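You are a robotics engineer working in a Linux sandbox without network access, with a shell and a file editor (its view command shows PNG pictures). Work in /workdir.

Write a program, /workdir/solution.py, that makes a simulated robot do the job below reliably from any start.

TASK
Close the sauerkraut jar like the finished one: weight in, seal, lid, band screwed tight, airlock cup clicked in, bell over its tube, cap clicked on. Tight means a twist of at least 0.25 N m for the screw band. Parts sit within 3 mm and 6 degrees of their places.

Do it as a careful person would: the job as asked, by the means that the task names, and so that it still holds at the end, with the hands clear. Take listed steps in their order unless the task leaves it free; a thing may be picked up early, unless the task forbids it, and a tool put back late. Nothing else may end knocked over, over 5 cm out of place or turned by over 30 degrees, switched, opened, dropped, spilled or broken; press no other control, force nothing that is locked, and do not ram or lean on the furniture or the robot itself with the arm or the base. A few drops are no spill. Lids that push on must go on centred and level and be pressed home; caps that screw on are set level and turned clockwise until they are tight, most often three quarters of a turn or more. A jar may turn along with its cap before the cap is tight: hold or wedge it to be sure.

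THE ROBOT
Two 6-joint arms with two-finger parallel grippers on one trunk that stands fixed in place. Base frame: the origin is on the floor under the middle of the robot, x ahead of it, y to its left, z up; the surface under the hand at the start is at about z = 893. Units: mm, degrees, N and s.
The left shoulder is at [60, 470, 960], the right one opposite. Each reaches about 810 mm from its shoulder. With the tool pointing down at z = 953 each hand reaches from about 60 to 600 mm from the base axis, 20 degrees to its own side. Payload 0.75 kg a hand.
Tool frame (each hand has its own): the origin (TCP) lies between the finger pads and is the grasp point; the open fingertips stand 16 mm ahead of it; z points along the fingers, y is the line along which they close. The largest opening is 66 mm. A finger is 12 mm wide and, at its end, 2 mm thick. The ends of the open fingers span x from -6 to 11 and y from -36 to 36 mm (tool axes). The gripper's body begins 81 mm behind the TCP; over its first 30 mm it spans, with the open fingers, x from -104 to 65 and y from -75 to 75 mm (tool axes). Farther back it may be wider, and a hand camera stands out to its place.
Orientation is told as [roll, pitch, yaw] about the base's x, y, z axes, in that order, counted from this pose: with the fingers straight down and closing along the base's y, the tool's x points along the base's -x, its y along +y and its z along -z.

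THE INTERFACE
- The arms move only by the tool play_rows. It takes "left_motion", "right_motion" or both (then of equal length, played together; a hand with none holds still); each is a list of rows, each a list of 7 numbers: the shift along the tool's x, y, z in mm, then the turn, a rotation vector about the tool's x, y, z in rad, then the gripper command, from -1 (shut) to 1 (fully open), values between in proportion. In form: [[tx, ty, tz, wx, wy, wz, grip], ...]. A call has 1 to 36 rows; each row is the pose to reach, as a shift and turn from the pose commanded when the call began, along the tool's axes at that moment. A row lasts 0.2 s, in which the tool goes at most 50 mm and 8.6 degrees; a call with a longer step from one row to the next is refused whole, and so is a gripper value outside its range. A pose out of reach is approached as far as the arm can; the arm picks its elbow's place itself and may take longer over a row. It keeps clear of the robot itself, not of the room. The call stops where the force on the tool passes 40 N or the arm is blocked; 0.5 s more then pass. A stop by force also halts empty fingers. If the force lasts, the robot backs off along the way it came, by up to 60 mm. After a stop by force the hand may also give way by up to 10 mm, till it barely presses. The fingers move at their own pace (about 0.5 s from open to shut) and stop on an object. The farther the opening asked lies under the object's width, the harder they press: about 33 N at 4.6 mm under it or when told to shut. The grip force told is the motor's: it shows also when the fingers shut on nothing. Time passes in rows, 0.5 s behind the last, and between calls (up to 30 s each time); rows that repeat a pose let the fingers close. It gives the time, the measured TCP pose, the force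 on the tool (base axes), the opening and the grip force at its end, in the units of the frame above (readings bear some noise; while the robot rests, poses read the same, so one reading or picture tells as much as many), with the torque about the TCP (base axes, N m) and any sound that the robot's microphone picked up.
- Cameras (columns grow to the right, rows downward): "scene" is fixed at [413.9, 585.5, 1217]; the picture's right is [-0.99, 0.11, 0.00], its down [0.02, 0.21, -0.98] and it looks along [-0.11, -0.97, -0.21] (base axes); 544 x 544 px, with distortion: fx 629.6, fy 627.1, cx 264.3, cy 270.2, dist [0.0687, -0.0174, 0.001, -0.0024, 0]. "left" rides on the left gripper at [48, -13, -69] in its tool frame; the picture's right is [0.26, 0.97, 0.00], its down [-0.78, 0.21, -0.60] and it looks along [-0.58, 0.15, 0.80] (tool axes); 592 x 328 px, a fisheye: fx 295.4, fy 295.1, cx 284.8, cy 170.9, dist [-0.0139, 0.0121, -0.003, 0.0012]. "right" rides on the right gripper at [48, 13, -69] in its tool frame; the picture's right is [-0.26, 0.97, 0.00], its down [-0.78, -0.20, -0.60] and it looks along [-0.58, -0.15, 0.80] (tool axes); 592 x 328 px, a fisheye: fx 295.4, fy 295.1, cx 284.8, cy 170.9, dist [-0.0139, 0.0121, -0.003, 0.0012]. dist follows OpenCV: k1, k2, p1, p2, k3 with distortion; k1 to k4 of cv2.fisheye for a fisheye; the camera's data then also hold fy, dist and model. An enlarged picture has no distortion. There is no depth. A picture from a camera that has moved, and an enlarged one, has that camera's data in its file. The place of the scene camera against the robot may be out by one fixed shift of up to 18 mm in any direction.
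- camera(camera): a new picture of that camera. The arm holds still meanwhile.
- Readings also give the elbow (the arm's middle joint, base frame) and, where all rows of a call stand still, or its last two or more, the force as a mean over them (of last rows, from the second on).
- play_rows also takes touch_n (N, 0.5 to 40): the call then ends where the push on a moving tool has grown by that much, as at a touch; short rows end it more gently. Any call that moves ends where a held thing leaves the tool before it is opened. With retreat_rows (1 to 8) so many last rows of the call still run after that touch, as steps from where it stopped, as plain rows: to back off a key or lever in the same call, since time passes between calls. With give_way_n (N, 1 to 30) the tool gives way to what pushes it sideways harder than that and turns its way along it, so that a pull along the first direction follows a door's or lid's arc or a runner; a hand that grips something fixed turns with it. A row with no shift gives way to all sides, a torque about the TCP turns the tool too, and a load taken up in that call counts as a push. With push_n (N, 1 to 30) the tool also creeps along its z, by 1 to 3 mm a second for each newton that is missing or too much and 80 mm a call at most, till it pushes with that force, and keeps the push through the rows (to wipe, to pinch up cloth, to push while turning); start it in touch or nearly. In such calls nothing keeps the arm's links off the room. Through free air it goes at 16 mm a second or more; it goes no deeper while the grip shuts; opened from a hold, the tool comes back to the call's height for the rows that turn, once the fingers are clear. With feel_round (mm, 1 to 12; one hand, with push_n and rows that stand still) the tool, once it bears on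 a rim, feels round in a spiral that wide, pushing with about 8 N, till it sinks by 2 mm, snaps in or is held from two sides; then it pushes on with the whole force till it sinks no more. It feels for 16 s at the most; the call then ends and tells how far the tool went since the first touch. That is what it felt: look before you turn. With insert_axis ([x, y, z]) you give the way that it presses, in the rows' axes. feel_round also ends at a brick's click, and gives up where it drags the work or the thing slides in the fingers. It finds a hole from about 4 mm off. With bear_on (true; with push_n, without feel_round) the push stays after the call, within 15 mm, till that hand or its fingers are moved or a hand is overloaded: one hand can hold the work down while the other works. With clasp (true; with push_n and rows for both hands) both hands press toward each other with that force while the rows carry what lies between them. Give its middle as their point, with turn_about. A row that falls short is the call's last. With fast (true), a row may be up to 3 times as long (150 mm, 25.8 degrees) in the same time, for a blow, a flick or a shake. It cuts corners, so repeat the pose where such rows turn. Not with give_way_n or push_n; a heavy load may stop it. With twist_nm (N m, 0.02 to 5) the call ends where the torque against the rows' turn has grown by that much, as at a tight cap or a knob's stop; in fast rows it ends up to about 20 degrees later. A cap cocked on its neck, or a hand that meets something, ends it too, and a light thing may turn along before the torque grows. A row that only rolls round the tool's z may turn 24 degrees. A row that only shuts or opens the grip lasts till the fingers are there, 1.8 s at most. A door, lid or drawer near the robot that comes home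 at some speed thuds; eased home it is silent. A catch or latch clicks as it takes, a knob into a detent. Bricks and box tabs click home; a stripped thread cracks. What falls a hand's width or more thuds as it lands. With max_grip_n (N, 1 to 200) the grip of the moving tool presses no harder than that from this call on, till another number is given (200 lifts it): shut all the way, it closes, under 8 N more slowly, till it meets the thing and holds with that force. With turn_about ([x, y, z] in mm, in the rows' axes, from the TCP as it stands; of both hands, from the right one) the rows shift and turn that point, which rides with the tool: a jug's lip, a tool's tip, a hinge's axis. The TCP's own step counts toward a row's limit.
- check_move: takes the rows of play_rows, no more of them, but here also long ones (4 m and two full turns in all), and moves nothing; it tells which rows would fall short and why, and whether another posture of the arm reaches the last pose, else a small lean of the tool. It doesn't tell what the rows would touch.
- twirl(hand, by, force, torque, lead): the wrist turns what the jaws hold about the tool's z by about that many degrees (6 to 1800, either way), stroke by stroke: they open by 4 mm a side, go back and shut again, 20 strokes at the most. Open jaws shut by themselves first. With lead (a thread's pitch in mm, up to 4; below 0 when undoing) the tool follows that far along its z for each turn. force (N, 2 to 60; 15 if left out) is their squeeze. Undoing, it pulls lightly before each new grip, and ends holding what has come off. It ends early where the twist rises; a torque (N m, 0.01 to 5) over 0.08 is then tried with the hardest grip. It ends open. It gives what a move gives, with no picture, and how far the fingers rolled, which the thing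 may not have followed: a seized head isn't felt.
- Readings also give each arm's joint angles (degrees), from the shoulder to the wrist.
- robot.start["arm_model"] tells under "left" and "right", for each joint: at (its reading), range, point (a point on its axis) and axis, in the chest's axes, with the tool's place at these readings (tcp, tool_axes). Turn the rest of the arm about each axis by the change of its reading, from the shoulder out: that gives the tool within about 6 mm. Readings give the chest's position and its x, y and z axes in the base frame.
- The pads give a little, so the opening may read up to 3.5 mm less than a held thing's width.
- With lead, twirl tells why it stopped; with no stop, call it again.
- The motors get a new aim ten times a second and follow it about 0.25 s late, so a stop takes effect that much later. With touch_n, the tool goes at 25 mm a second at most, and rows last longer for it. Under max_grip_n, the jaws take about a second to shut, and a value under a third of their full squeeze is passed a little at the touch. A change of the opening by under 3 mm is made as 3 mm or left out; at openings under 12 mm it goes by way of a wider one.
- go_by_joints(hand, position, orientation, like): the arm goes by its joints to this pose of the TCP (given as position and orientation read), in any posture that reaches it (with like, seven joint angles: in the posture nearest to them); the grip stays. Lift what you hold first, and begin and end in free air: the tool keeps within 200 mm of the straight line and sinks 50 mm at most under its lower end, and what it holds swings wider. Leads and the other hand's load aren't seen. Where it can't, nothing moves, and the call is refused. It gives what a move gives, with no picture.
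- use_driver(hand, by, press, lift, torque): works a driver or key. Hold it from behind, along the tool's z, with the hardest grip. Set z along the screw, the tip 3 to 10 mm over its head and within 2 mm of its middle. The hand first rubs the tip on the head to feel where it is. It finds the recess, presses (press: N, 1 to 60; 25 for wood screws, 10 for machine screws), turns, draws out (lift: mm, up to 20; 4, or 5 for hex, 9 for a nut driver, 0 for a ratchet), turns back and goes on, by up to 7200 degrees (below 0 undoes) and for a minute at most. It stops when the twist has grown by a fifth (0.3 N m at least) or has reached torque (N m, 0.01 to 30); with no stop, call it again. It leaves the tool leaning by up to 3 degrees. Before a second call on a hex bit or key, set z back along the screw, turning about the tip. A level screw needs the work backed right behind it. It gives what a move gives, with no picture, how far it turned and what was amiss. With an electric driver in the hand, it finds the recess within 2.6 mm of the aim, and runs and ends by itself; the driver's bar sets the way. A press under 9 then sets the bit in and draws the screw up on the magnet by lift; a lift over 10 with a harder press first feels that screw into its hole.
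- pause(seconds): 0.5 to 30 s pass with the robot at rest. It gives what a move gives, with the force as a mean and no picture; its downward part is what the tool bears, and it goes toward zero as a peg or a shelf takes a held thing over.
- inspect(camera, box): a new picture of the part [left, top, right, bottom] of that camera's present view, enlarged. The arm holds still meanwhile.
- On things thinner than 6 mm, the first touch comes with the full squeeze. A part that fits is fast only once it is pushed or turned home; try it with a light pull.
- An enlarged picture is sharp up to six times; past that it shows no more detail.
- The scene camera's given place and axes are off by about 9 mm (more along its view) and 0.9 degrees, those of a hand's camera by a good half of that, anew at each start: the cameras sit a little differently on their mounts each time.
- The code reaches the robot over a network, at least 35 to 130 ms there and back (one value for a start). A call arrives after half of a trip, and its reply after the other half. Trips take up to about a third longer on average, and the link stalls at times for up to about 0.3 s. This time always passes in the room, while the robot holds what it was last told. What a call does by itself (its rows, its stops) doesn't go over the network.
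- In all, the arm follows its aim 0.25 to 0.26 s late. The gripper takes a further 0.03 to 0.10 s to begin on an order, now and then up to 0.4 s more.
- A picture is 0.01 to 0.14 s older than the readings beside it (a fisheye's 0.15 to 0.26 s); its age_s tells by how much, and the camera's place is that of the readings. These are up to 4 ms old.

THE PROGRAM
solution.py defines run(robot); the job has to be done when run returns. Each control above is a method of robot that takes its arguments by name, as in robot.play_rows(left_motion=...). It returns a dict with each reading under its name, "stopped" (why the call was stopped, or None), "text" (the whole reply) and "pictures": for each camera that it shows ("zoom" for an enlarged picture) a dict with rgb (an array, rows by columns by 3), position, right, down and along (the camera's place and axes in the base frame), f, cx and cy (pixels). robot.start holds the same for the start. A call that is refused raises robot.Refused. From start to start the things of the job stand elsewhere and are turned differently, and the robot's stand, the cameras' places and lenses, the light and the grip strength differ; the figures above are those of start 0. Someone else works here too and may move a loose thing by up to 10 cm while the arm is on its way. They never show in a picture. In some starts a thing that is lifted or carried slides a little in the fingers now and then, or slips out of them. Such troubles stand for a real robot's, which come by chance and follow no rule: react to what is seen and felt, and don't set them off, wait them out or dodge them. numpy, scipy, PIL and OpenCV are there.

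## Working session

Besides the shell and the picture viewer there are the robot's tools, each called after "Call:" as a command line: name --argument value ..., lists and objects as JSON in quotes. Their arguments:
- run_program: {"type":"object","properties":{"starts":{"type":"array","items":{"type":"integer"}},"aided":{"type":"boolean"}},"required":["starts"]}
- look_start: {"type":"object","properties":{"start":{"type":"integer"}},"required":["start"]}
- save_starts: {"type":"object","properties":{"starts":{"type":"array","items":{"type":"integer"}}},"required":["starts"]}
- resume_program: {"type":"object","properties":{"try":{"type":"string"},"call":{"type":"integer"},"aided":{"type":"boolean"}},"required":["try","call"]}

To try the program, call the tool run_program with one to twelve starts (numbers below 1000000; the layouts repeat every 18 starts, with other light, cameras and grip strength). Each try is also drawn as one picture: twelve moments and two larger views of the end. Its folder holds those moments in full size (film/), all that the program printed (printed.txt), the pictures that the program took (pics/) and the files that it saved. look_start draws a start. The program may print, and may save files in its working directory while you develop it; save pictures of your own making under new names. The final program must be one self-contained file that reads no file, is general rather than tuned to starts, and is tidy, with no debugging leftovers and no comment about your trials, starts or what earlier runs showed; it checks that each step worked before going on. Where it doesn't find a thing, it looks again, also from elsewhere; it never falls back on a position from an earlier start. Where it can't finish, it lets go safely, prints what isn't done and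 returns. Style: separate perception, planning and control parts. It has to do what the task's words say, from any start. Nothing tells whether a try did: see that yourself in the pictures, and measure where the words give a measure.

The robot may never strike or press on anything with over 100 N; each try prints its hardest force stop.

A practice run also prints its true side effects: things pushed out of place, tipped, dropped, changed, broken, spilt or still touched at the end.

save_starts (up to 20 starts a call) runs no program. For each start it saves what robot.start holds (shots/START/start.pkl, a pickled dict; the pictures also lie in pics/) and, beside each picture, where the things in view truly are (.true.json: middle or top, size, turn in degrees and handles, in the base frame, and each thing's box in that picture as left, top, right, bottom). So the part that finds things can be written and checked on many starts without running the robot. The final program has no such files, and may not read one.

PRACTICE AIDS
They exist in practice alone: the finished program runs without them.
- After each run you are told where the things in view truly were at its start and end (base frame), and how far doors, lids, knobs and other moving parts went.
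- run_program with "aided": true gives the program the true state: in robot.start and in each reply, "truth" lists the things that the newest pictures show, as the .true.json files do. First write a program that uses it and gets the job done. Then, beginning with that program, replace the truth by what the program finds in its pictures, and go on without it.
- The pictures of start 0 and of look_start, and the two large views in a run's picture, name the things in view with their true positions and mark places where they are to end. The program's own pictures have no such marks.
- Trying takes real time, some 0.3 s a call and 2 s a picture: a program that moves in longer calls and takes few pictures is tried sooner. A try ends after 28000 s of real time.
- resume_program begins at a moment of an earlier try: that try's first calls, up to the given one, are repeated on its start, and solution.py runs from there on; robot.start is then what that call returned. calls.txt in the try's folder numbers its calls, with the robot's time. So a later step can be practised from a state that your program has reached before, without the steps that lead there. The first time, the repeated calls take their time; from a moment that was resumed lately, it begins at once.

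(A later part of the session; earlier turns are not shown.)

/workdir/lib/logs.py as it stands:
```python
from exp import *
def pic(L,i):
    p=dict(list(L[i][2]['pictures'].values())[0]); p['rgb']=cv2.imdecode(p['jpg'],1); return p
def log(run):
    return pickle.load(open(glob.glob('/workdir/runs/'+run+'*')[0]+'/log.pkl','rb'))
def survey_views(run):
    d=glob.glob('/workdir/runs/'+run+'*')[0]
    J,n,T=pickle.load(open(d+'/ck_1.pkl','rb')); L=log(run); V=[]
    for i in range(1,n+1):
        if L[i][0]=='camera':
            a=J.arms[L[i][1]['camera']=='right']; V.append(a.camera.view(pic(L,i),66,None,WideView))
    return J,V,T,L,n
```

View /tmp/t.png

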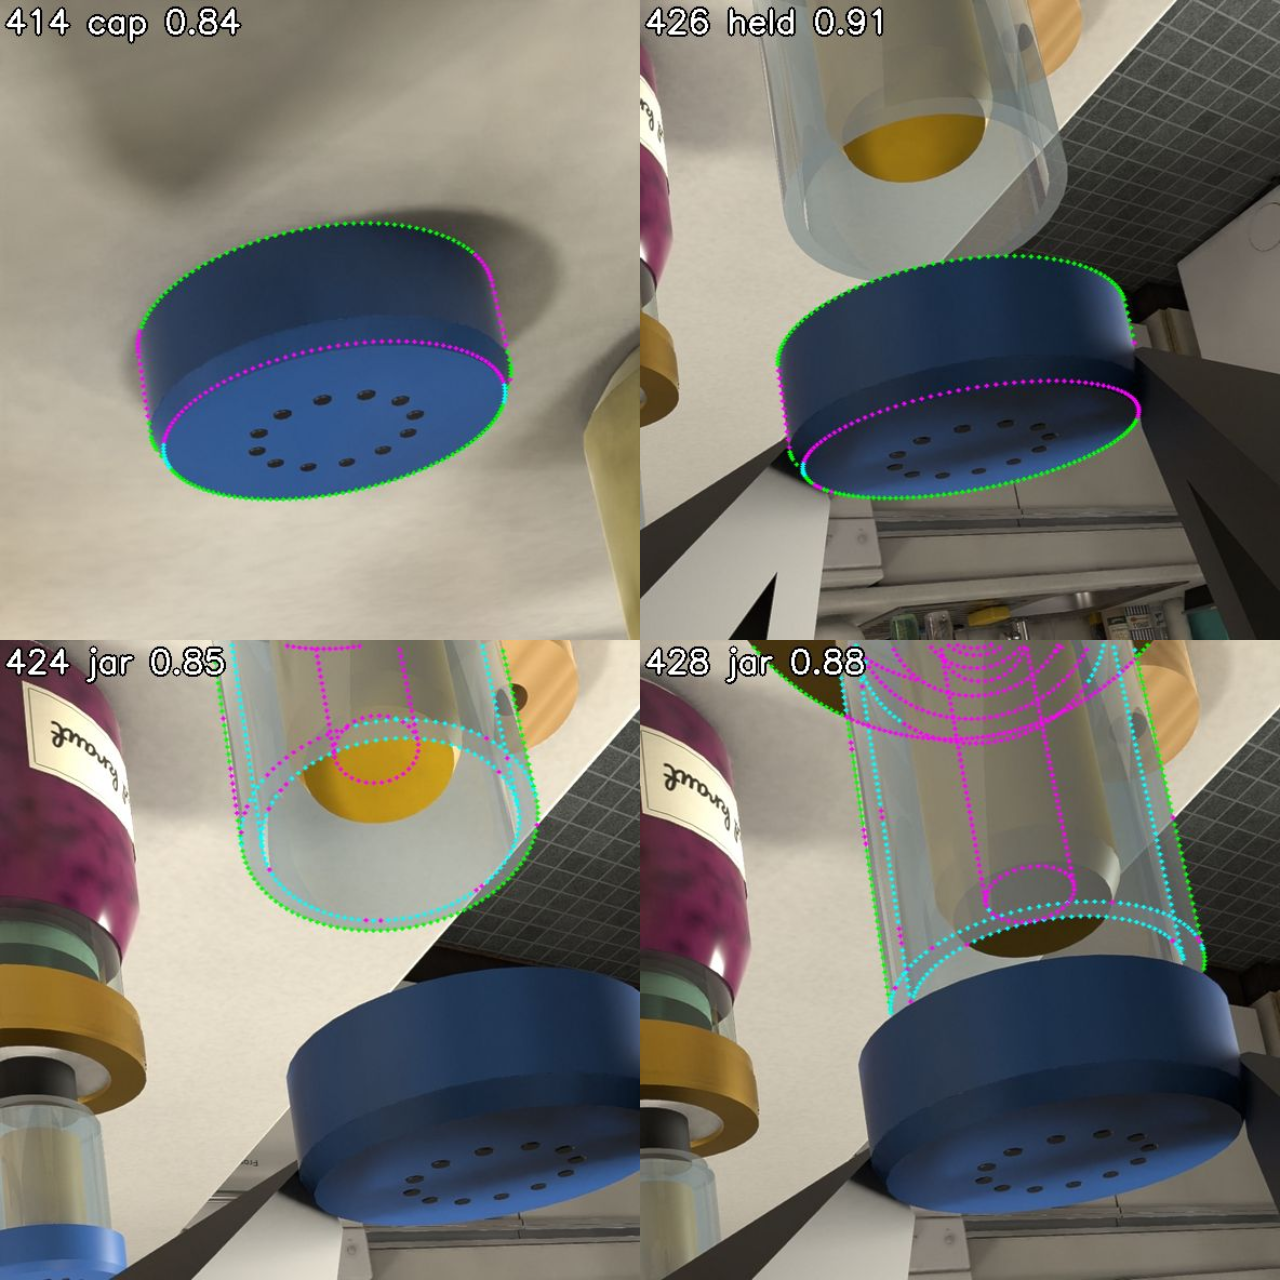

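```bash
cd /workdir && cp good_047.py solution.py && ls && wc -l src/*.py && cat src/b_models.py
```

```text
build.py
carry.py
dev.sh
dg.py
dimfit.py
dims.json
ed.py
err.pkl
fits.pkl
g.py
good_047.py
lg.py
lib
lineup.py
mont.py
pics
rel.py
runs
shots
slides.py
solution.py
src
src_ctx11
src_ctx3
src_ctx5
src_ctx6
src_ctx7
src_ctx8
src_ctx9
st.py
start0
t.py
t2.py
t3.py
t4.py
t5.py
t_b4.py
t_bell.py
t_bell2.py
t_bell3.py
t_blob.py
t_cand.py
t_cap.py
t_cup.py
t_dim.py
t_end.py
t_find.py
t_map.py
t_plan.py
t_tilt.py
tab.py
timing.py
tt.py
unused.py
v
   314 src/a_geometry.py
    95 src/b_models.py
   712 src/c_perception.py
   571 src/d_planning.py
   211 src/e_control.py
   592 src/f_task.py
  2495 total


# ================================================================ what the things look like

SHAPES = {
    "weight": [Shape([(0, 0), (17.7, 0), (20.5, 3), (20.5, 10), (6, 10), (7.5, 24), (6, 26), (0, 26)], "mint")],
    "seal": [Shape([(18.35, 0), (19.5, 0), (21.5, 3), (21.5, 7), (27, 7), (27, 9.5), (18.35, 9.5)], "red")],
    "lid": [Shape([(5.25, 0), (15, 0), (17.5, 3), (17.5, 5), (27, 5), (27, 8), (10.9, 8), (10.9, 22), (6.7, 22),
                   (5.25, 20.5)], ["white"] * 6 + ["black"] * 4)],
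    "band": [Shape([(29.2, 0), (31.1, 0), (31.1, 19), (21, 19), (21, 17), (29.2, 17)], "gold")],
    "cup": [Shape([(0, 0), (3.3, 0), (5, 4), (5, 15.1), (14.8, 15.1), (17, 19), (17, 65), (14.8, 65), (14.8, 19), (5, 19),
                   (5, 52.5), (0, 52.5)], "ice", clear=True)],
    "bell": [Shape([(0, 0), (10.45, 0), (10.45, 28), (9, 31), (0, 31)], "yellow")],
    "cap": [Shape([(0, 0), (19.9, 0), (19.9, 9.8), (18.8, 12), (0, 12)], "blue")],
    "stand": [Shape([(6, 0), (24, 0), (24, 21), (6, 21)], "wood")],
    "jar": [Shape([(0, 0), (31, 0), (34.7, 4), (34.7, 70.5), (27.2, 91), (0, 91)], "kraut"),
            Shape([(22.25, 91), (27, 91), (27, 125), (22.25, 125)], "glass", clear=True)],
}

# The height of each part's foot over the table in the closed jar.
SEATS = {"weight": 91.0, "seal": 118.0, "lid": 122.5, "band": 113.5, "cup": 129.3, "bell": 153.0, "cap": 185.0}
# The same for parts that are set on but not yet screwed or pressed home.
RESTS = {**SEATS, "seal": 123.0, "band": 119.0, "cup": 130.3, "cap": 186.0}
# The weight is let go this far over its seat, where the fingers still have room to open in the jar's neck.
DROPS = {"weight": 6.0}
# Parts that fit so closely that they may have to be pushed down.
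SNUG = ("seal", "lid")
# How far aside (mm) and askew (degrees) a part that is set on may appear and still be in its place.
SEAT_PLAY = {"weight": (6, 10), "seal": (4.5, 12), "lid": (4.5, 12), "band": (4.5, 7), "cup": (4.5, 7), "bell": (8, 14),
             "cap": (4.5, 7)}
# Through the cup's wall the bell has no colour.
SUNK_BELL = [Shape(SHAPES["bell"][0].corners, "glass")]
SHAPES["finished jar"] = [Shape(SHAPES["jar"][0].corners, "purple"), SHAPES["jar"][1]] + [
    SHAPES[name][0].raised(SEATS[name]) for name in ("lid", "band", "cup", "cap")]

# hue range (degrees), saturation range, value range
COLOURS = {
    "red": ((-14, 16), (0.45, 1), (0.08, 1)),
    "mint": ((115, 175), (0.14, 0.6), (0.12, 1)),
    "blue": ((205, 232), (0.45, 1), (0.12, 1)),
    "yellow": ((36, 58), (0.55, 1), (0.25, 1)),
    "gold": ((28, 54), (0.5, 1), (0.08, 1)),
    "wood": ((18, 40), (0.33, 0.7), (0.2, 1)),
    "kraut": ((48, 75), (0.25, 0.8), (0.15, 1)),
    "purple": ((305, 345), (0.4, 1), (0.05, 1)),
    "ice": ((170, 230), (0.07, 0.4), (0.25, 1)),
    "black": (None, (0, 0.5), (0, 0.27)),
    "white": (None, (0, 0.2), (0.4, 1)),
    "glass": (None, (0, 1), (0, 1)),
    "table": (None, (0, 0.2), (0.42, 1)),
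    "coloured": (None, (0.36, 1), (0.2, 1)),
}

# The patch of colour that gives each thing away: colour, height of its middle, radius.
PATCHES = {"weight": ("mint", 12, 21), "seal": ("red", 7, 28), "cap": ("blue", 9, 21), "band": ("gold", 13, 33),
           "bell": ("yellow", 17, 13), "lid": ("black", 16, 12), "stand": ("wood", 14, 26), "jar": ("kraut", 55, 38),
           "cup": ("ice", 17, 22), "finished jar": ("purple", 45, 36)}

# One finger in the tool's frame, y counted outward from its pad.
FINGER_OUTLINE = np.array([(13.7, 14.2, -12), (7.9, 1.05, 17.4), (8.0, 0, 16), (-1.65, -0.1, 15.8), (-12.7, 3, -15)])
FINGER_BLOCK = np.array([(8.2, 0, 16), (-1.8, 0, 16), (8.2, 2, 16), (-1.8, 2, 16), (25, 6, -52), (-31, 6, -52),
                         (30, 27, -45), (-35, 27, -45), (30, 27, -80), (-35, 27, -80), (30, 7, -80), (-35, 7, -80)])
FINGERTIPS = np.array([3.2, 0.0, 16.0])
PAD = np.array([3.0, 0.0, 12.0])
FULL_OPENING = 66.0


def both_fingers(points, opening):
    """Finger points on either side of the tool."""
    return [(points + (0, opening / 2, 0)) * (1, side, 1) for side in (1, -1)]


def box_points(x, y, z, spacing=16):
    """Points on the faces of a box."""
    sides = [np.linspace(low, high, int(np.ceil((high - low) / spacing)) + 1) for low, high in (x, y, z)]
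    grid = np.stack(np.meshgrid(*sides), -1).reshape(-1, 3)
    return grid[np.any((grid == grid.min(0)) | (grid == grid.max(0)), axis=1)]


# The gripper behind its fingers: rail, camera, bracket and motor.
HAND_POINTS = np.concatenate([
    box_points((-27, 29), (-75, 75), (-111, -81)), box_points((36, 66), (-27, 27), (-95, -66)),
    box_points((-104, -30), (-24, 24), (-125, -95)), box_points((-118, -60), (-24, 24), (-145, -108), 24),
    box_points((-35, 35), (-35, 35), (-230, -111), 24)])
FINGER_POINTS = np.concatenate([
    box_points((-1.8 - 0.38 * d, 8.2 + 0.24 * d), (0.1 * d, 1.5 + 0.44 * min(d, 58)), (16 - d, 16 - d), 12)
    for d in (0, 6, 13, 21, 30, 40, 52, 65, 80)])

# The waffle iron, from the middle of its handle with x to the front: body, dial and handle.
HANDLE_HEIGHT = 88.0
HANDLE_LINE = np.array([(0, y) for y in range(-38, 39, 2)] + [(x, y) for x in range(-34, -7, 2) for y in (-46, 46)]
                       + [(-2.5, -43.5), (-2.5, 43.5)])
WAFFLE_IRON = [box_points(*sides, 500) for sides in (
    ((-230, -40), (-108, 108), (0, 108)), ((-40, -24), (-72, -44), (22, 50)), ((-7, 7), (-52, 52), (81, 95)),
    ((-40, 0), (-52, -40), (81, 95)), ((-40, 0), (40, 52), (81, 95)))]
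```

```bash
cd /workdir && cat t_cap.py && cat t_b4.py && cat lib/exp.py && cat dev.sh
```

```text
import sys,re; sys.path.insert(0,'/workdir/lib')
from logs import *
part=sys.argv[1]
for pre in sys.argv[2:]:
 for d in sorted(glob.glob('/workdir/runs/'+pre+'*')):
    try: L=pickle.load(open(d+'/log.pkl','rb')); out=open(d+'/out.txt').read()
    except Exception: continue
    m=re.match(r'\[(\d+)\] restore gap',out); base=int(m.group(1))-1 if m else 0
    for n,m in enumerate(re.finditer(r'\[(\d+)\] lined up %s \[(.*?)\]'%part,out)):
        k=int(m.group(1))-base; e=L[k]; h='left' if 'left_motion' in e[1] else 'right'
        if e[0]!='play_rows': continue
        T={NAMES.get(t['name']):t for t in (e[2].get('truth') or [])}
        ref='cup' if part in('cap','bell') else 'jar'
        if part not in T or ref not in T: continue
        P=read_pose(e[2],h); hinge=unit(P.R[:,1]*(1,1,0)); ah=np.cross(hinge,UP); ah*=np.sign(ah@P.R[:,2])
        o=np.array(T[part]['centre'])-T[ref]['centre']; res=np.array([float(x) for x in m.group(2).split()])
        a=o@ah; want=(7.45 if part=='cap' else 4.66 if part=='band' else 0)*np.sign(a)
        nxt=re.search(r'lowered %s.*\n(.*)'%part,out[m.end():]); 
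        print(d[-11:],n,h[0],'lean %2.0f'%angle_between(P.R[:,2],-UP),'side %2d'%np.sign(a),'ahead err %5.1f'%(a-want),'(res %4.1f)'%(res@ah),'lateral %4.1f'%(o@hinge),'z',o[2],'tilt',T[part]['tilt'],'ahead',np.round(ah[:2],1),'MISS' if nxt and 'did not go' in nxt.group(1) else '')
import sys,re; sys.path.insert(0,'/workdir/lib')
from logs import *
for pre in sys.argv[1:]:
 for d in sorted(glob.glob('/workdir/runs/'+pre+'*')):
    L=pickle.load(open(d+'/log.pkl','rb')); out=open(d+'/out.txt').read()
    m=re.match(r'\[(\d+)\] restore gap',out); base=int(m.group(1))-1 if m else 0
    print('==',d[-12:])
    for l in out.splitlines():
        mm=re.match(r'\[(\d+)\] (lined up cap|lowered bell|seat bell|lowered cap|sway|seat cap|press cap|PRINT (cap|bell)|UNDONE|Trace)',l)
        if not mm: continue
        k=min(int(mm.group(1))-base,len(L)-1)
        while k>0:
            T={NAMES.get(t['name']):t for t in (L[k][2].get('truth') or [])}
            if 'bell' in T and 'cup' in T: break
            k-=1
        if k==0: print(l[:100]); continue
        c=np.array(T['cup']['centre'])
        print('%-78s'%l[:78],'cup',c[:2],'t',T['cup']['tilt'],'bell',(T['bell']['centre']-c)[:2],'t',T['bell']['tilt'],'cap',(T['cap']['centre']-c) if 'cap' in T else '')
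import prog
from truth import *
from rec import Rec
import os,traceback,time
def overlay(view,b,others=(),label=''):
    im=view.rgb[...,::-1].copy(); o=Outline(view,b,others)
    if len(o.points):
        off,tr=find_edges(view,o,3)
        for p,bd,f,t in zip(o.pixels,o.border,off,tr):
            c=((0,255,0) if bd else (255,255,0)) if abs(f)<1.5 and t>0.2 else (255,0,255)
            cv2.circle(im,(int(p[0]*16),int(p[1]*16)),24,c,-1,cv2.LINE_AA,4)
    cv2.putText(im,label,(4,30),0,1,(0,0,0),5);cv2.putText(im,label,(4,30),0,1,(255,255,255),2); return im
def hook(R):
    def trace(*a):
        if a[0]=='nudge': print(len(R.log)-1+R.base,*np.round(a[1:],3),file=open('nudges.txt','a'))
        elif a[0]!='caught': R.p(*a)
        elif not isinstance(a[1],Trouble): R.p(traceback.format_exc())
    prog.trace=trace; os.makedirs('ov',exist_ok=True)
    def show(view,b,others,label):
        n=len(R.log)-1+R.base
        cv2.imwrite('ov/%03d_%s.jpg'%(n,label.replace(' ','_')),overlay(view,b,others,'%d %s %.2f'%(n,label,b.support)),[1,80])
    prog.show=show
def truths(R,J,final=False):
    R.p('TIME',J.arms[0].reply['time_s'],J.arms[1].reply['time_s'],'wall',time.time()-R.t0,'cpu',time.process_time(),'table',J.scene.table)
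    if 'sauerkraut jar' not in R.truth: return
    for m,t in R.truth.items():
        n=NAMES.get(m)
        if n in J.bodies and (R.first or n=='jar'):
            b=J.bodies[n]; R.p('  ERR',n,(b.point(t['size'][2]/2)-t['centre']),b.axis,'tilt',t['tilt'])
    R.first=False
    tr(R,*(list(J.scene.fitted)[-1:] if not final else J.scene.fitted))
def checkpoint(R,J,tag):
    J.link.robot=None
    pickle.dump((J,len(R.log)-1+R.base,R.truth),open(f'ck_{tag}.pkl','wb'))
    J.link.robot=R
    R.p('CHECKPOINT',tag,len(R.log)-1+R.base)
def restore(robot,path):
    R=Rec(robot); J,R.base,R.truth=pickle.load(open('/workdir/runs/'+path,'rb')); hook(R); R.first=False
    J.link.robot=R
    for a in J.arms:
        if not hasattr(a.kinematics,'limits'): a.kinematics.limits=prog.Kinematics(J.link.start,a.hand).limits
        old=a.pose; a.send([a.command]); g=old.gap(a.pose); R.p('restore gap',a.hand,g)
        if g[0]>4 or g[1]>2: a.command=a.kinematics.pose(a.angles-a.camera.offsets+a.slack.lead(np.zeros(6)))
    return R,J
def tr(R,*names):
    inv={v:k for k,v in NAMES.items()}; j=R.truth['sauerkraut jar']
    for n in names:
        t=R.truth.get(inv[n])
        if t: R.p('  TRUE',n,np.array(t['centre'][:2])-(j['centre'][:2] if n!='jar' else 0.),'z',np.array(t['foot_top_z'])-893,'tilt',t['tilt'],'yaw',t['yaw'])
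def odd(r): return [l for l in r['text'].split('\n') if not l.startswith(('left','right','chest','time_s'))]
def main(robot,ck=None,first=0,last=99):
    if ck: R,J=restore(robot,ck)
    else: R=Rec(robot); hook(R); J=Job(R)
    prog.print=lambda *a:R.p('PRINT',*a)
    try:
        undone=[]
        for k,step in list(enumerate(J.steps()))[first:last]:
            if not J.persist(*step): undone=[t for t,*_ in J.steps()[k:]]; break
            checkpoint(R,J,k+1); truths(R,J)
        J.clear_away(); R.p('UNDONE',undone); print('undone',undone); truths(R,J,True)
    except Exception:
        R.p(traceback.format_exc()); print(traceback.format_exc()[-600:])
    R.save()
#!/bin/bash
# dev.sh [ckpath first last] | dev.sh - first last
cd /workdir; python3 build.py
if [ -z "$1" ] || [ "$1" = "-" ]; then ck=None; else ck="'$1'"; fi
cat > solution.py <<EOT
import sys
sys.path.insert(0,'/workdir/lib')
from exp import main
def run(robot): main(robot,$ck,${2:-0},${3:-99})
EOT
```

```bash
cd /workdir && cat src/f_task.py
```

```text
# ================================================================ the job

def trace(*words):
    pass


def show(view, fit, others, label):
    pass


class Hands:
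    """The two arms at work on the scene: finding, taking and moving things."""
    TABLE = 893.0

    def __init__(self, robot):
        self.link = Link(robot)
        self.arms = [Arm(self.link, hand) for hand in ("left", "right")]
        self.scene = Scene([arm.camera for arm in self.arms], self.TABLE)
        self.space, self.bodies = Space(self.scene), self.scene.bodies
        self.last_seen = {}

    # ------------------------------------------------------------ getting about

    def check_move(self, arm, stopped):
        """Deal with a move that ended early."""
        if stopped and arm.load:
            arm.grip(arm.opening)
            self.check_grip(arm)
        if stopped:
            raise Trouble("the %s arm was %s" % (arm.hand, stopped))

    def check_grip(self, arm):
        """If the load is gone from the fingers, it has to be looked for under them, on the jar or on the table."""
        if arm.width < 0.5 * arm.grasp.hold.width:
            fallen, arm.load = arm.load.carried(arm.pose), None
            self.lose(arm.held, fallen)
            if "jar" in self.bodies and np.hypot(*(fallen.base - self.bodies["jar"].base)[:2]) < 40:
                self.scene.add_to_jar(arm.held, RESTS[arm.held])
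            arm.grip(FULL_OPENING, max_grip_n=200)
            raise Trouble("the %s slipped out of the fingers" % arm.held)

    def travel(self, arm, goal):
        route = plan_route(self.space, arm.kinematics, arm.angles, arm.kinematics.solve(goal)[0], arm.width, arm.load)
        if route is None:
            raise Trouble("there is no free way for the %s arm" % arm.hand)
        for part in (route[:3], route[min(3, len(route) - 1):]) if arm.adrift else (route,):
            self.check_move(arm, arm.follow(part, free=True))

    def slide(self, arm, *goals, speed):
        self.check_move(arm, arm.slide(*goals, speed=speed))

    def park(self, arm):
        home = Pose(arm.kinematics.shoulder + (170, -70 * arm.side, 200), tool_axes(-20 * arm.side, 0))
        if arm.pose.gap(home)[0] > 30:
            self.travel(arm, home)

    def take_over(self, arm):
        """Clear the other arm out of this one's way."""
        for other in self.arms:
            if other is not arm:
                self.park(other)

    # ------------------------------------------------------------ finding things

    def survey(self):
        """Find all things, get to know the arms' errors on them, and map the rest of the table."""
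        views = [view for arm in self.arms for view in self.tour(arm, measuring=True)]
        views = [view.camera.locate(view) for view in views]
        self.scene.edges = find_table_edges(views, Space.CELLS, self.scene.table)
        for name in PATCHES:
            if name not in self.bodies and not self.examine(name, views) and name in (*SEATS, "jar"):
                self.search(name)
        self.space.set_map(map_table(views, Space.CELLS, Space.HEIGHTS, self.scene.table, list(self.bodies.values())))

    def tour(self, arm, measuring=False):
        """Wide views of the table from above."""
        self.take_over(arm)
        views = []
        for pose in survey_poses(arm):
            self.travel(arm, pose)
            views.append(arm.look_round())
            if measuring:
                self.calibrate_mount(arm, views[-1])
                for name in PATCHES:
                    if name != "cup":
                        self.sight(arm, name, [view.camera.locate(view) for view in views])
        return views

    def calibrate_mount(self, arm, view):
        """Find where the camera sits from the fingertips, if they stand out against what is behind them."""
        behind = view.read(view.likeness("table"), view.tool.apply([[(3, y, 26) for y in range(-20, 21, 5)]]))
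        if arm.camera.mount_support < 0.8 and behind.mean() > 0.5:
            shots = []
            for opening in (18.0, 42.0, FULL_OPENING):
                arm.grip(opening)
                tips = np.concatenate(both_fingers(box_points((-16, 16), (0, 14), (8, 16)), opening))
                shots.append((arm.look(arm.pose.apply(tips)), arm.width))
            mount, support = fit_mount(shots, arm.camera.nominal)
            trace("mount", arm.hand, mount.p - arm.camera.nominal.p, support)
            if support > max(0.45, arm.camera.mount_support):
                arm.camera.fitted, arm.camera.mount_support = mount, support

    def sight(self, arm, name, views):
        """Measure a standing thing that the last of these wide views shows."""
        scene, leeway = self.scene, self.scene.leeway(arm.camera)
        guesses = [self.bodies[name]] if name in self.bodies else [
            Body(SHAPES[name], (*place[:2], scene.table)) for place in scene.candidates(views, name, Space.CELLS)[:2]]
        for guess in guesses:
            if scene.in_sight(views[-1], name, guess) and (name not in ("stand", "finished jar") or name not in self.bodies):
                view = arm.look_at(guess, leeway)
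                fit = scene.measure(view, name, guess, leeway + 5)
                trace("sight", arm.hand, name, fit.base, fit.support, fit.score, fit.seen, scene.on_table(view, fit))
                if scene.on_table(view, fit):
                    scene.record(name, view, fit)
                    return

    def examine(self, name, views):
        """Look closely at the places where these wide views suggest a thing; True once it is found."""
        for place in self.scene.candidates(views, name, Space.CELLS)[:4]:
            for arm, pose in plan_overlooks(self.space, self.arms, place)[:2]:
                self.take_over(arm)
                self.travel(arm, pose)
                view = arm.look_at(Body(self.scene.shapes[name], (*place[:2], self.scene.table)), 35)
                fit = self.scene.identify(view, name, place)
                trace("examine", arm.hand, name, place, fit.base, fit.axis, fit.support, fit.score, fit.seen)
                if self.scene.on_table(view, fit):
                    self.scene.record(name, view, fit)
                    return True
        return False

    def lose(self, name, body):
        self.scene.forget(name)
        self.last_seen[name] = body.middle()

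    def search(self, name):
        """Make sure that a thing's place is known: look round where it was last, then over the whole table."""
        if name in self.bodies:
            return
        if name in self.last_seen:
            views = []
            for arm, pose in plan_overlooks(self.space, self.arms, np.r_[self.last_seen[name][:2], self.scene.table + 20])[:2]:
                self.take_over(arm)
                self.travel(arm, pose)
                views.append(arm.look_round())
            if self.examine(name, views):
                return
        if not self.examine(name, [view for arm in self.arms for view in self.tour(arm)]):
            raise Trouble("the %s is nowhere to be seen" % name)

    def aim(self, arm, name, spread=3.0, before=None):
        """Where a thing lies as this arm sees it now; before is where it saw it from near by."""
        known = self.bodies[name]
        guess = (before or known).upper_part()
        for margin in (spread, 30):
            view = arm.look_at(guess, margin)
            fit = self.scene.measure(view, name, guess, margin)
            trace("aim", name, fit.pivot() - guess.pivot(), "tilt", angle_between(fit.axis, guess.axis),
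                  "sup", fit.support, fit.score, fit.seen, np.sqrt(np.diag(fit.cov)[:3]))
            if fit.good(0.45 if margin < 30 else 0.55) and abs(fit.pivot()[2] - guess.pivot()[2]) < 8:
                self.scene.record(name, view, fit)
                if np.linalg.norm(self.bodies[name].pivot() - known.pivot()) > 15:
                    raise Trouble("the %s has been moved" % name)
                return self.scene.local(before or self.bodies[name], view, fit)
        view = arm.look_round()
        trace("presence", name, presence(view, known, self.scene.hiders(view, name, known)))
        if presence(view, known, self.scene.hiders(view, name, known)) < 0.45:
            self.lose(name, known)
            raise Trouble("the %s is not where it was" % name)
        return before or known

    def check_load(self, arm, trust=0.0):
        """Measure how the part sits in the fingers; True if it has shifted there."""
        self.check_grip(arm)
        view = arm.look_at(arm.load.carried(arm.pose), 8)
        guess, fit = arm.load.carried(view.tool), find_load(view, trust)
        trace("load", arm.held, view.tool.R.T @ (fit.middle() - guess.middle()), "turned", angle_between(fit.axis, guess.axis),
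              "sup", fit.support, fit.score, fit.seen, "w", arm.width)
        if fit.good():
            arm.load = fit.carried(view.tool.inverse())
        return fit.good() and apart(fit, guess)

    # ------------------------------------------------------------ taking and putting down

    def pick(self, name, grasp):
        arm, hold = grasp.arm, grasp.hold
        self.take_over(arm)
        arm.grip(FULL_OPENING, max_grip_n=200)
        self.travel(arm, stand_off(grasp.pose(self.bodies[name])))
        body = self.aim(arm, name, 8)
        arm.opening = max(hold.opening, CLOSE_OPENING)
        self.slide(arm, stand_off(grasp.pose(body), CLOSE_OFF), speed=12)
        body = self.aim(arm, name)
        pose = grasp.pose(body)
        arm.grip(hold.opening)
        arm.settle(stand_off(pose, CLOSE_OFF), tolerance=1.0)
        self.slide(arm, pose, speed=5)
        miss = arm.settle(pose)
        arm.grip(0, max_grip_n=hold.squeeze)
        trace("grip", miss, arm.width, arm.reading("finger_force"))
        if miss > (14 if hold in SHIFTING_HOLDS.get(name, ()) else 6.5) or not hold.width - 5.5 < arm.width < hold.width + 3:
            self.let_go(arm, hold.opening)
            raise Trouble("the fingers did not get hold of the %s" % name)
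        arm.load, arm.held, arm.grasp = body.carried(arm.pose.inverse()), name, grasp
        self.scene.forget(name)
        self.slide(arm, lifted(arm.kinematics, arm.pose, 35 if self.scene.perched(body) else 20), speed=8)
        self.check_load(arm, trust=0.5)

    def let_go(self, arm, opening, rise=0.0):
        """Open the fingers a little, rise by some millimetres, draw back, and open them fully.

        Fingers that wedge in an opening are eased off and opened again higher up."""
        pose, arm.load = arm.pose.shifted(rise * UP), None
        arm.grip(min(opening, FULL_OPENING))
        if rise and arm.width < arm.opening - 2:
            arm.grip(arm.opening)
        if rise and arm.width < arm.opening - 2:
            trace("wedged", arm.width, arm.opening)
            arm.grip(arm.width - 3)
            self.slide(arm, pose, speed=4)
            arm.grip(opening)
        self.slide(arm, pose, stand_off(pose), speed=8)
        arm.grip(FULL_OPENING, max_grip_n=200)

    def put_down(self, arm, pose):
        """Lay the load on the table, with the tool near this pose."""
        self.travel(arm, plan_rest(self.space, arm, pose).shifted(20 * UP))
        self.check_load(arm)
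        rest = plan_rest(self.space, arm, pose)
        self.slide(arm, rest, speed=5)
        arm.settle(rest, arm.load.middle(), tolerance=1.0, tries=2)
        self.bodies[arm.held] = at_rest(arm.load.carried(rest), self.scene.table)
        self.let_go(arm, arm.grasp.hold.opening)

    def set_aside(self, arm):
        """Put the load, if there is one, down at a free place."""
        if arm.load:
            landings = plan_landings(self.space, arm.held, arm.grasp)
            self.put_down(arm, landings[0][2] if landings else arm.grasp.pose(arm.grasp.body))


class Job(Hands):
    """The steps of closing the jar."""
    TRIES = 8
    TIGHT, PITCH = 0.35, 3.5  # N m, mm
    JAR_WEIGHT = 5.0  # N
    RELEASE = 8.0  # mm by which the fingers open to let a part go
    # The jar is best moved before loose parts lie on its rim. What a move may cost before each of these goes on:
    MOVE_WORTH = {"seal": 56, "lid": 60, "band": np.inf}

    def __init__(self, robot):
        super().__init__(robot)
        self.snaps, self.misses, self.screwed = {}, collections.defaultdict(list), 0.0

    def steps(self):
        return [("survey of the table", self.survey), ("weight in", self.put_on, "weight"),
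                ("seal on", self.push_in, "seal"), ("lid on", self.push_in, "lid"),
                ("band screwed tight", self.screw_on), ("cup clicked in", self.click_on, "cup"),
                ("bell over the tube", self.put_on, "bell"), ("cap clicked on", self.click_on, "cap")]

    def work(self):
        """Do the steps in turn; returns the names of those that are not done."""
        undone = itertools.dropwhile(lambda step: self.persist(*step), self.steps())
        return [title for title, *_ in undone]

    def persist(self, title, step, *arguments):
        """Try a step till it works; a picture or a plan that makes no sense counts as a failed try."""
        for _ in range(self.TRIES):
            try:
                step(*arguments)
                return True
            except (Trouble, ArithmeticError, LookupError, ValueError, cv2.error) as trouble:
                trace("caught", trouble)
                print("%s: %s" % (title, trouble))
        return False

    def clear_away(self):
        """Put down whatever is held and take both hands out of the way."""
        for arm in sorted(self.arms, key=lambda arm: arm.load is None):
            self.persist("putting down", self.set_aside, arm)
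            self.persist("parking", self.park, arm)

    # ------------------------------------------------------------ setting parts on

    def find_jar(self, name):
        """Make sure that the jar's place is known. If it can't be found with this part on it, the part has come off."""
        try:
            self.search("jar")
        except Trouble:
            if name not in self.scene.fitted:
                raise
            self.scene.take_from_jar(name)
            self.last_seen[name], self.screwed = self.last_seen["jar"], 0.0
            self.search("jar")

    def put_on(self, name):
        """Set a part on the jar, unless it is there already, and see that it lies in its place."""
        self.find_jar(name)
        sights = self.sights_of_jar()
        if name not in self.scene.fitted:
            if name in self.MOVE_WORTH and not any(arm.load for arm in self.arms):
                self.bring_jar_near(self.MOVE_WORTH[name])
            arm = self.fetch(name)
            self.snaps[name] = self.link.snaps
            sights = itertools.chain([(arm, self.set_on(arm, name))], sights)
        self.check_seat(name, sights)

    def push_in(self, name):
        """Set a snug part on, and push it down if it has not dropped into its seat by itself."""
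        self.put_on(name)
        if self.scene.fitted[name] > SEATS[name] + 1.5:
            self.check_seat(name, itertools.chain([self.press(name, 20)], self.sights_of_jar()))
        if self.scene.fitted[name] > SEATS[name] + 2.5:
            raise Trouble("the %s does not go down" % name)

    def click_on(self, name):
        """Set a part on and press it, harder and harder till it snaps home."""
        if name not in self.scene.fitted or self.link.snaps == self.snaps.setdefault(name, self.link.snaps):
            self.put_on(name)
        if self.link.snaps == self.snaps[name]:
            self.press(name, 36)
        if self.link.snaps == self.snaps[name]:
            raise Trouble("the %s did not click" % name)
        self.scene.add_to_jar(name, SEATS[name])

    def fetch(self, name):
        """Get a part into a hand that can set it on the jar; an awkwardly placed one is shifted first.

        A close-fitting part that has turned in the fingers, or has missed twice, is put down and taken anew."""
        for arm in self.arms:
            if arm.load and arm.held == name and arm.grasp.hold not in SHIFTING_HOLDS.get(name, ()):
                if name not in HOOKED_IN or arm.grasp.skew(arm.load) < 12 and len(self.misses[name, arm.hand]) % 3 != 2:
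                    return arm
            self.set_aside(arm)
        self.search(name)
        grasps = plan_grasps(self.space, self.arms, name, True)
        if not grasps or grasps[0][0] > 32:
            for cost, grasp, pose in plan_stagings(self.space, self.arms, name)[:1]:
                trace("staging", name, cost, grasps[:1] and grasps[0][0], grasp.arm.hand, angle_between(pose.R[:, 2], -UP), pose.p)
                if not grasps or cost + 6 < grasps[0][0]:
                    self.pick(name, grasp)
                    self.put_down(grasp.arm, pose)
                    self.aim(grasp.arm, name, 8)
                    grasps = plan_grasps(self.space, self.arms, name, True)
        if not grasps:
            self.space.margin = max(self.space.margin - 1.5, -2)
            self.lose(name, self.bodies[name])
            raise Trouble("there is no way to take the %s" % name)
        grasp, self.space.margin = grasps[0][1], Space.MARGIN
        trace("grasp", name, grasps[0][0], grasp.arm.hand, angle_between(grasp.relative.R[:, 2], -UP))
        self.pick(name, grasp)
        return grasp.arm

    def set_on(self, arm, name):
        """Lower the held part onto the jar and let it go there; returns the jar as the arm saw it last."""
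        settings = plan_settings(self.space, arm.kinematics, arm.load, arm.pose.R, arm.width)
        if not settings:
            self.set_aside(arm)
            raise Trouble("the %s can't be brought to the jar in this grip" % name)
        axes = settings[0][1]
        self.take_over(arm)
        self.travel(arm, plan_lookout(self.space, arm, axes))
        jar = self.aim(arm, "jar", 8)
        self.travel(arm, load_pose(arm.load, axes, jar.point(jar.height + 20)))
        self.check_load(arm)
        self.slide(arm, load_pose(arm.load, axes, jar.point(jar.height + 8)), speed=6)
        jar = self.aim(arm, "jar", before=jar)
        upright = find_afar(self.link.watch(jar), jar) if name == "cap" else None
        height, way = self.line_up(arm, axes, jar)
        self.slide(arm, *way, speed=3)
        arm.settle(way[-1], arm.load.base, tolerance=0.9 if name == "bell" else 1.5, tries=3, height=0.6)
        self.check_load(arm)
        held = arm.load.carried(arm.pose)
        offset = held.base - jar.point(height)
        trace("lowered", name, height, offset, held.tilt())
        if offset[2] > 3.5 or np.hypot(*offset[:2]) > (2.5 if name == "bell" else 5) or held.tilt() > 7:
            self.misses[name, arm.hand].append(offset)
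            self.slide(arm, arm.pose.shifted((jar.point(jar.height + 28) - held.base)[2] * UP), speed=6)
            raise Trouble("the %s did not go straight down" % name)
        if height <= RESTS[name] + 1:
            self.slide(arm, arm.pose.shifted((jar.point(RESTS[name] - 2.5) - held.base)[2] * UP), speed=2)
        elif offset[2] < -2:
            self.slide(arm, arm.pose.shifted(-offset[2] * UP), speed=2)
        if upright:
            self.stand_flat(arm, jar, upright)
        self.scene.add_to_jar(name, RESTS[name])
        self.let_go(arm, arm.width + self.RELEASE, rise=12)
        return jar

    def stand_flat(self, arm, jar, upright):
        """Where the hand has tipped the jar, ease it back. If it rocked back by itself, the loose bell would slide aside."""
        for _ in range(6):
            aside = sway(self.link.watch(jar), upright)
            trace("sway", aside, upright.support, upright.score, upright.seen, upright.base - jar.base)
            if np.linalg.norm(aside) < 0.5:
                return
            back = -unit(aside) * min(np.linalg.norm(aside) + 0.3, 3)
            arm.settle(arm.pose.shifted(back), arm.load.base, tolerance=0.5, tries=2)

    def line_up(self, arm, axes, jar):
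        """Bring the load to the start of its way onto the jar; returns the height where that ends, and its poses."""
        for _ in range(4):
            height = release_height(jar, arm.load, axes, arm.width + self.RELEASE, arm.held)
            entry = plan_entry(self.space, arm, axes, jar, height, self.misses[arm.held, arm.hand])
            if not entry:
                break
            first, *way = entry
            self.slide(arm, first, speed=4)
            arm.settle(first, arm.load.base, tolerance=0.5, height=1.0 if len(way) > 1 else 0.3)
            trace("lined up", arm.held, arm.pose.apply(arm.load.base) - first.apply(arm.load.base))
            if not self.check_load(arm):
                return height, way
        self.slide(arm, arm.pose.shifted(20 * UP), speed=6)
        raise Trouble("the %s has shifted in the fingers" % arm.held)

    def sights_of_jar(self):
        """Go to places that overlook the jar's top; at each, yield the arm and the jar as that sees it."""
        jar = self.bodies["jar"]
        for arm, pose in plan_overlooks(self.space, self.arms, jar.point(jar.height - 10))[:2]:
            self.take_over(arm)
            self.travel(arm, pose)
            yield arm, self.aim(arm, "jar", 8)

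    def check_seat(self, name, sights):
        """See that a part lies in its place on the jar. If no sight shows that, it counts as a loose thing again."""
        scene, best = self.scene, Fit(SHAPES[name], self.bodies["jar"].base)
        for arm, jar in sights:
            fit = scene.find_on_jar(arm.look_at(Body(SHAPES[name], jar.point(scene.fitted[name] + 2)), 10), name, jar)
            trace("seat", name, fit.base - jar.point(SEATS[name]), fit.tilt(), fit.support, fit.score, fit.seen)
            if seated(name, fit, jar):
                if name in SNUG:
                    scene.add_to_jar(name, max((fit.base - jar.base)[2], SEATS[name]))
                return
            best = max(best, fit, key=lambda entry: entry.score)
        scene.take_from_jar(name)
        if best.good(0.55):
            self.bodies[name] = Body(SHAPES[name], best.base, best.axis)
        else:
            self.lose(name, self.bodies["jar"])
        raise Trouble("the %s does not lie in its place" % name)

    # ------------------------------------------------------------ screwing

    def bring_jar_near(self, worth=np.inf):
        """If need be, carry the jar low over the table to where one hand can hold it and the other stand upright over it."""
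        self.search("jar")
        move = plan_jar_move(self.space, self.arms, worth)
        if move:
            arm, axes, goal, height = move
            trace("moving jar", arm.hand, angle_between(axes[:, 2], -UP), goal.apply(PAD) - self.bodies["jar"].point(NECK_HEIGHT), height)
            with self.holding_jar(arm, axes) as jar:
                self.carry_jar(arm, jar, goal, height)
            self.aim(arm, "jar", 8)

    @contextlib.contextmanager
    def holding_jar(self, arm, axes):
        """For a while, hold the jar by its neck; gives the jar as the arm saw it."""
        self.take_over(arm)
        self.travel(arm, stand_off(holding_pose(self.bodies["jar"], axes)))
        jar = self.aim(arm, "jar", 8)
        pose = holding_pose(jar, axes)
        try:
            arm.settle(stand_off(pose), PAD, tolerance=2.0, tries=2)
            self.slide(arm, pose, speed=8)
            arm.settle(pose, PAD, tolerance=1.0)
            arm.grip(0, max_grip_n=NECK_HOLD.squeeze)
            trace("neck", arm.width, arm.reading("finger_force"), arm.pose.apply(PAD) - pose.apply(PAD))
            if abs(arm.width - NECK_HOLD.width + 1) > 3.5:
                raise Trouble("the fingers did not get hold of the jar")
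            yield jar
        finally:
            self.let_go(arm, FULL_OPENING)

    def carry_jar(self, arm, jar, goal, height):
        """Lift the held jar a little, carry it, and leave it standing in the fingers."""
        start, arm.burden = arm.pose, self.JAR_WEIGHT
        self.lose("jar", jar)
        try:
            self.slide(arm, start.shifted(height * UP), speed=4)
            arm.settle(start.shifted(height * UP), PAD, tolerance=4.0, tries=3)
            self.slide(arm, goal.shifted(height * UP), speed=12)
            self.slide(arm, goal, speed=3)
        finally:
            arm.burden = 0.0
            arm.slide(arm.pose.shifted((start.p - arm.pose.p)[2] * UP), speed=3)
        self.bodies["jar"] = at_rest(jar.carried(arm.pose @ start.inverse()), self.scene.table)

    def screw_on(self):
        """Set the band on. Then one hand holds the jar by its neck while the other turns the band."""
        if self.screwed < 90:
            self.put_on("band")
        self.bring_jar_near()
        plans = plan_screwing(self.space, self.arms)
        if not plans:
            raise Trouble("there is no place to screw the band on")
        _, turner, holder, axes = plans[0]
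        trace("screwing", plans[0][0], turner.hand, angle_between(axes[:, 2], -UP))
        with self.holding_jar(holder, axes):
            with self.space.supposing(holder=cylinder(holder.pose.p, 110, 90, 300, -axes[:, 2])):
                self.travel(turner, turning_pose(turner.kinematics, self.bodies["jar"], RESTS["band"] + 35))
            self.turn_band(turner)
        self.scene.add_to_jar("band", SEATS["band"])

    def turn_band(self, arm):
        """From above the band: take it and turn it, stroke by stroke, till it is tight."""
        jar = self.aim(arm, "jar", 10)
        self.slide(arm, turning_pose(arm.kinematics, jar, RESTS["band"] + 22), speed=8)
        jar = self.aim(arm, "jar")
        pose, axis = turning_pose(arm.kinematics, jar, self.scene.fitted["band"]), np.array([0, 0, 16.0])
        arm.settle(pose.shifted(20 * UP), axis, tolerance=0.5)
        try:
            self.slide(arm, pose, speed=5)
            if arm.settle(pose, axis) > 4:
                raise Trouble("the fingers did not get down round the band")
            self.tighten(arm)
        finally:
            self.scene.add_to_jar("band", max(RESTS["band"] - self.PITCH * self.screwed / 360, SEATS["band"]))
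            arm.grip(FULL_OPENING, max_grip_n=200)
            arm.slide(arm.pose.shifted(35 * UP), speed=8)
            self.park(arm)

    def tighten(self, arm):
        """Turn till the twist holds against a second, slow try."""
        stroke, resisted, limit = 0.0, False, self.screwed + 1100
        arm.grip(0, max_grip_n=30)
        while self.screwed < limit:
            if stroke > 2 * ROLL_LIMIT - 24:
                arm.grip(FULL_OPENING, max_grip_n=200)
                arm.roll(-stroke, 20)
                arm.grip(0, max_grip_n=30)
                stroke = 0.0
            if abs(arm.width - STANDING_HOLDS["band"].width + 1.5) > 3:
                raise Trouble("the fingers did not get hold of the band")
            before = arm.angles[5]
            stopped = arm.roll(*((24, 2) if resisted else (min(2 * ROLL_LIMIT - stroke, 160), 6)), self.PITCH, twist_nm=self.TIGHT)
            gained = (before - arm.angles[5]) * arm.side
            self.screwed, stroke = self.screwed + gained, stroke + gained
            trace("turned", self.screwed, gained, stopped, arm.width, arm.reading("wrist_torque"), arm.pose.p)
            if stopped and resisted and gained < 10:
                break
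            resisted = bool(stopped)
        if self.screwed < 200:
            arm.roll(-stroke - 10, 6, self.PITCH)
        if not 200 <= self.screwed < limit:
            self.screwed = 0.0
            raise Trouble("the band does not follow its thread")

    # ------------------------------------------------------------ pressing

    def press(self, name, limit):
        """Press on a part with the fingertips, with up to this force (N), or till it snaps.

        Returns the arm and the jar as that saw it."""
        plans = plan_pressing(self.space, self.arms)
        if not plans:
            raise Trouble("there is no way to press on the %s" % name)
        (_, arm, axes), jar, (height, opening) = plans[0], self.bodies["jar"], PRESSES[name]
        trace("pressing", arm.hand, angle_between(axes[:, 2], -UP))
        tip, snaps = lowest_tip(axes), self.link.snaps
        self.take_over(arm)
        self.travel(arm, pressing_pose(axes, jar.point(jar.height + 22)))
        jar = self.aim(arm, "jar", 8)
        self.slide(arm, pressing_pose(axes, jar.point(jar.height + 7)), speed=8)
        jar = self.aim(arm, "jar", before=jar)
        over, touch = (pressing_pose(axes, jar.point(z)) for z in (jar.height + 7, self.scene.fitted[name] + height))
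        arm.settle(over, tip, tolerance=0.5)
        arm.grip(opening, max_grip_n=12)
        if arm.width > opening + 10:
            self.let_go(arm, FULL_OPENING)
            raise Trouble("the fingers did not shut over the %s" % name)
        self.slide(arm, touch, speed=3)
        arm.settle(touch, tip, tolerance=1.0, tries=2)
        rest, stopped = arm.command, None
        for force in range(4, limit + 1, 4):
            stopped = arm.bear(rest, -force * UP, tip)
            drift = arm.pose.apply(tip) - touch.apply(tip)
            trace("press", name, force, drift, arm.reading("contact_force"), stopped)
            if stopped or self.link.snaps > snaps or np.hypot(*drift[:2]) > 6.5:
                break
        if not stopped:
            arm.bear(rest, 0 * UP, tip)
        self.slide(arm, over.shifted(16 * UP), speed=6)
        arm.grip(FULL_OPENING, max_grip_n=200)
        return arm, jar


def run(robot):
    job = Job(robot)
    undone = job.work()
    job.clear_away()
    print("Not done: " + ", ".join(undone) if undone else "The jar is closed.")
```

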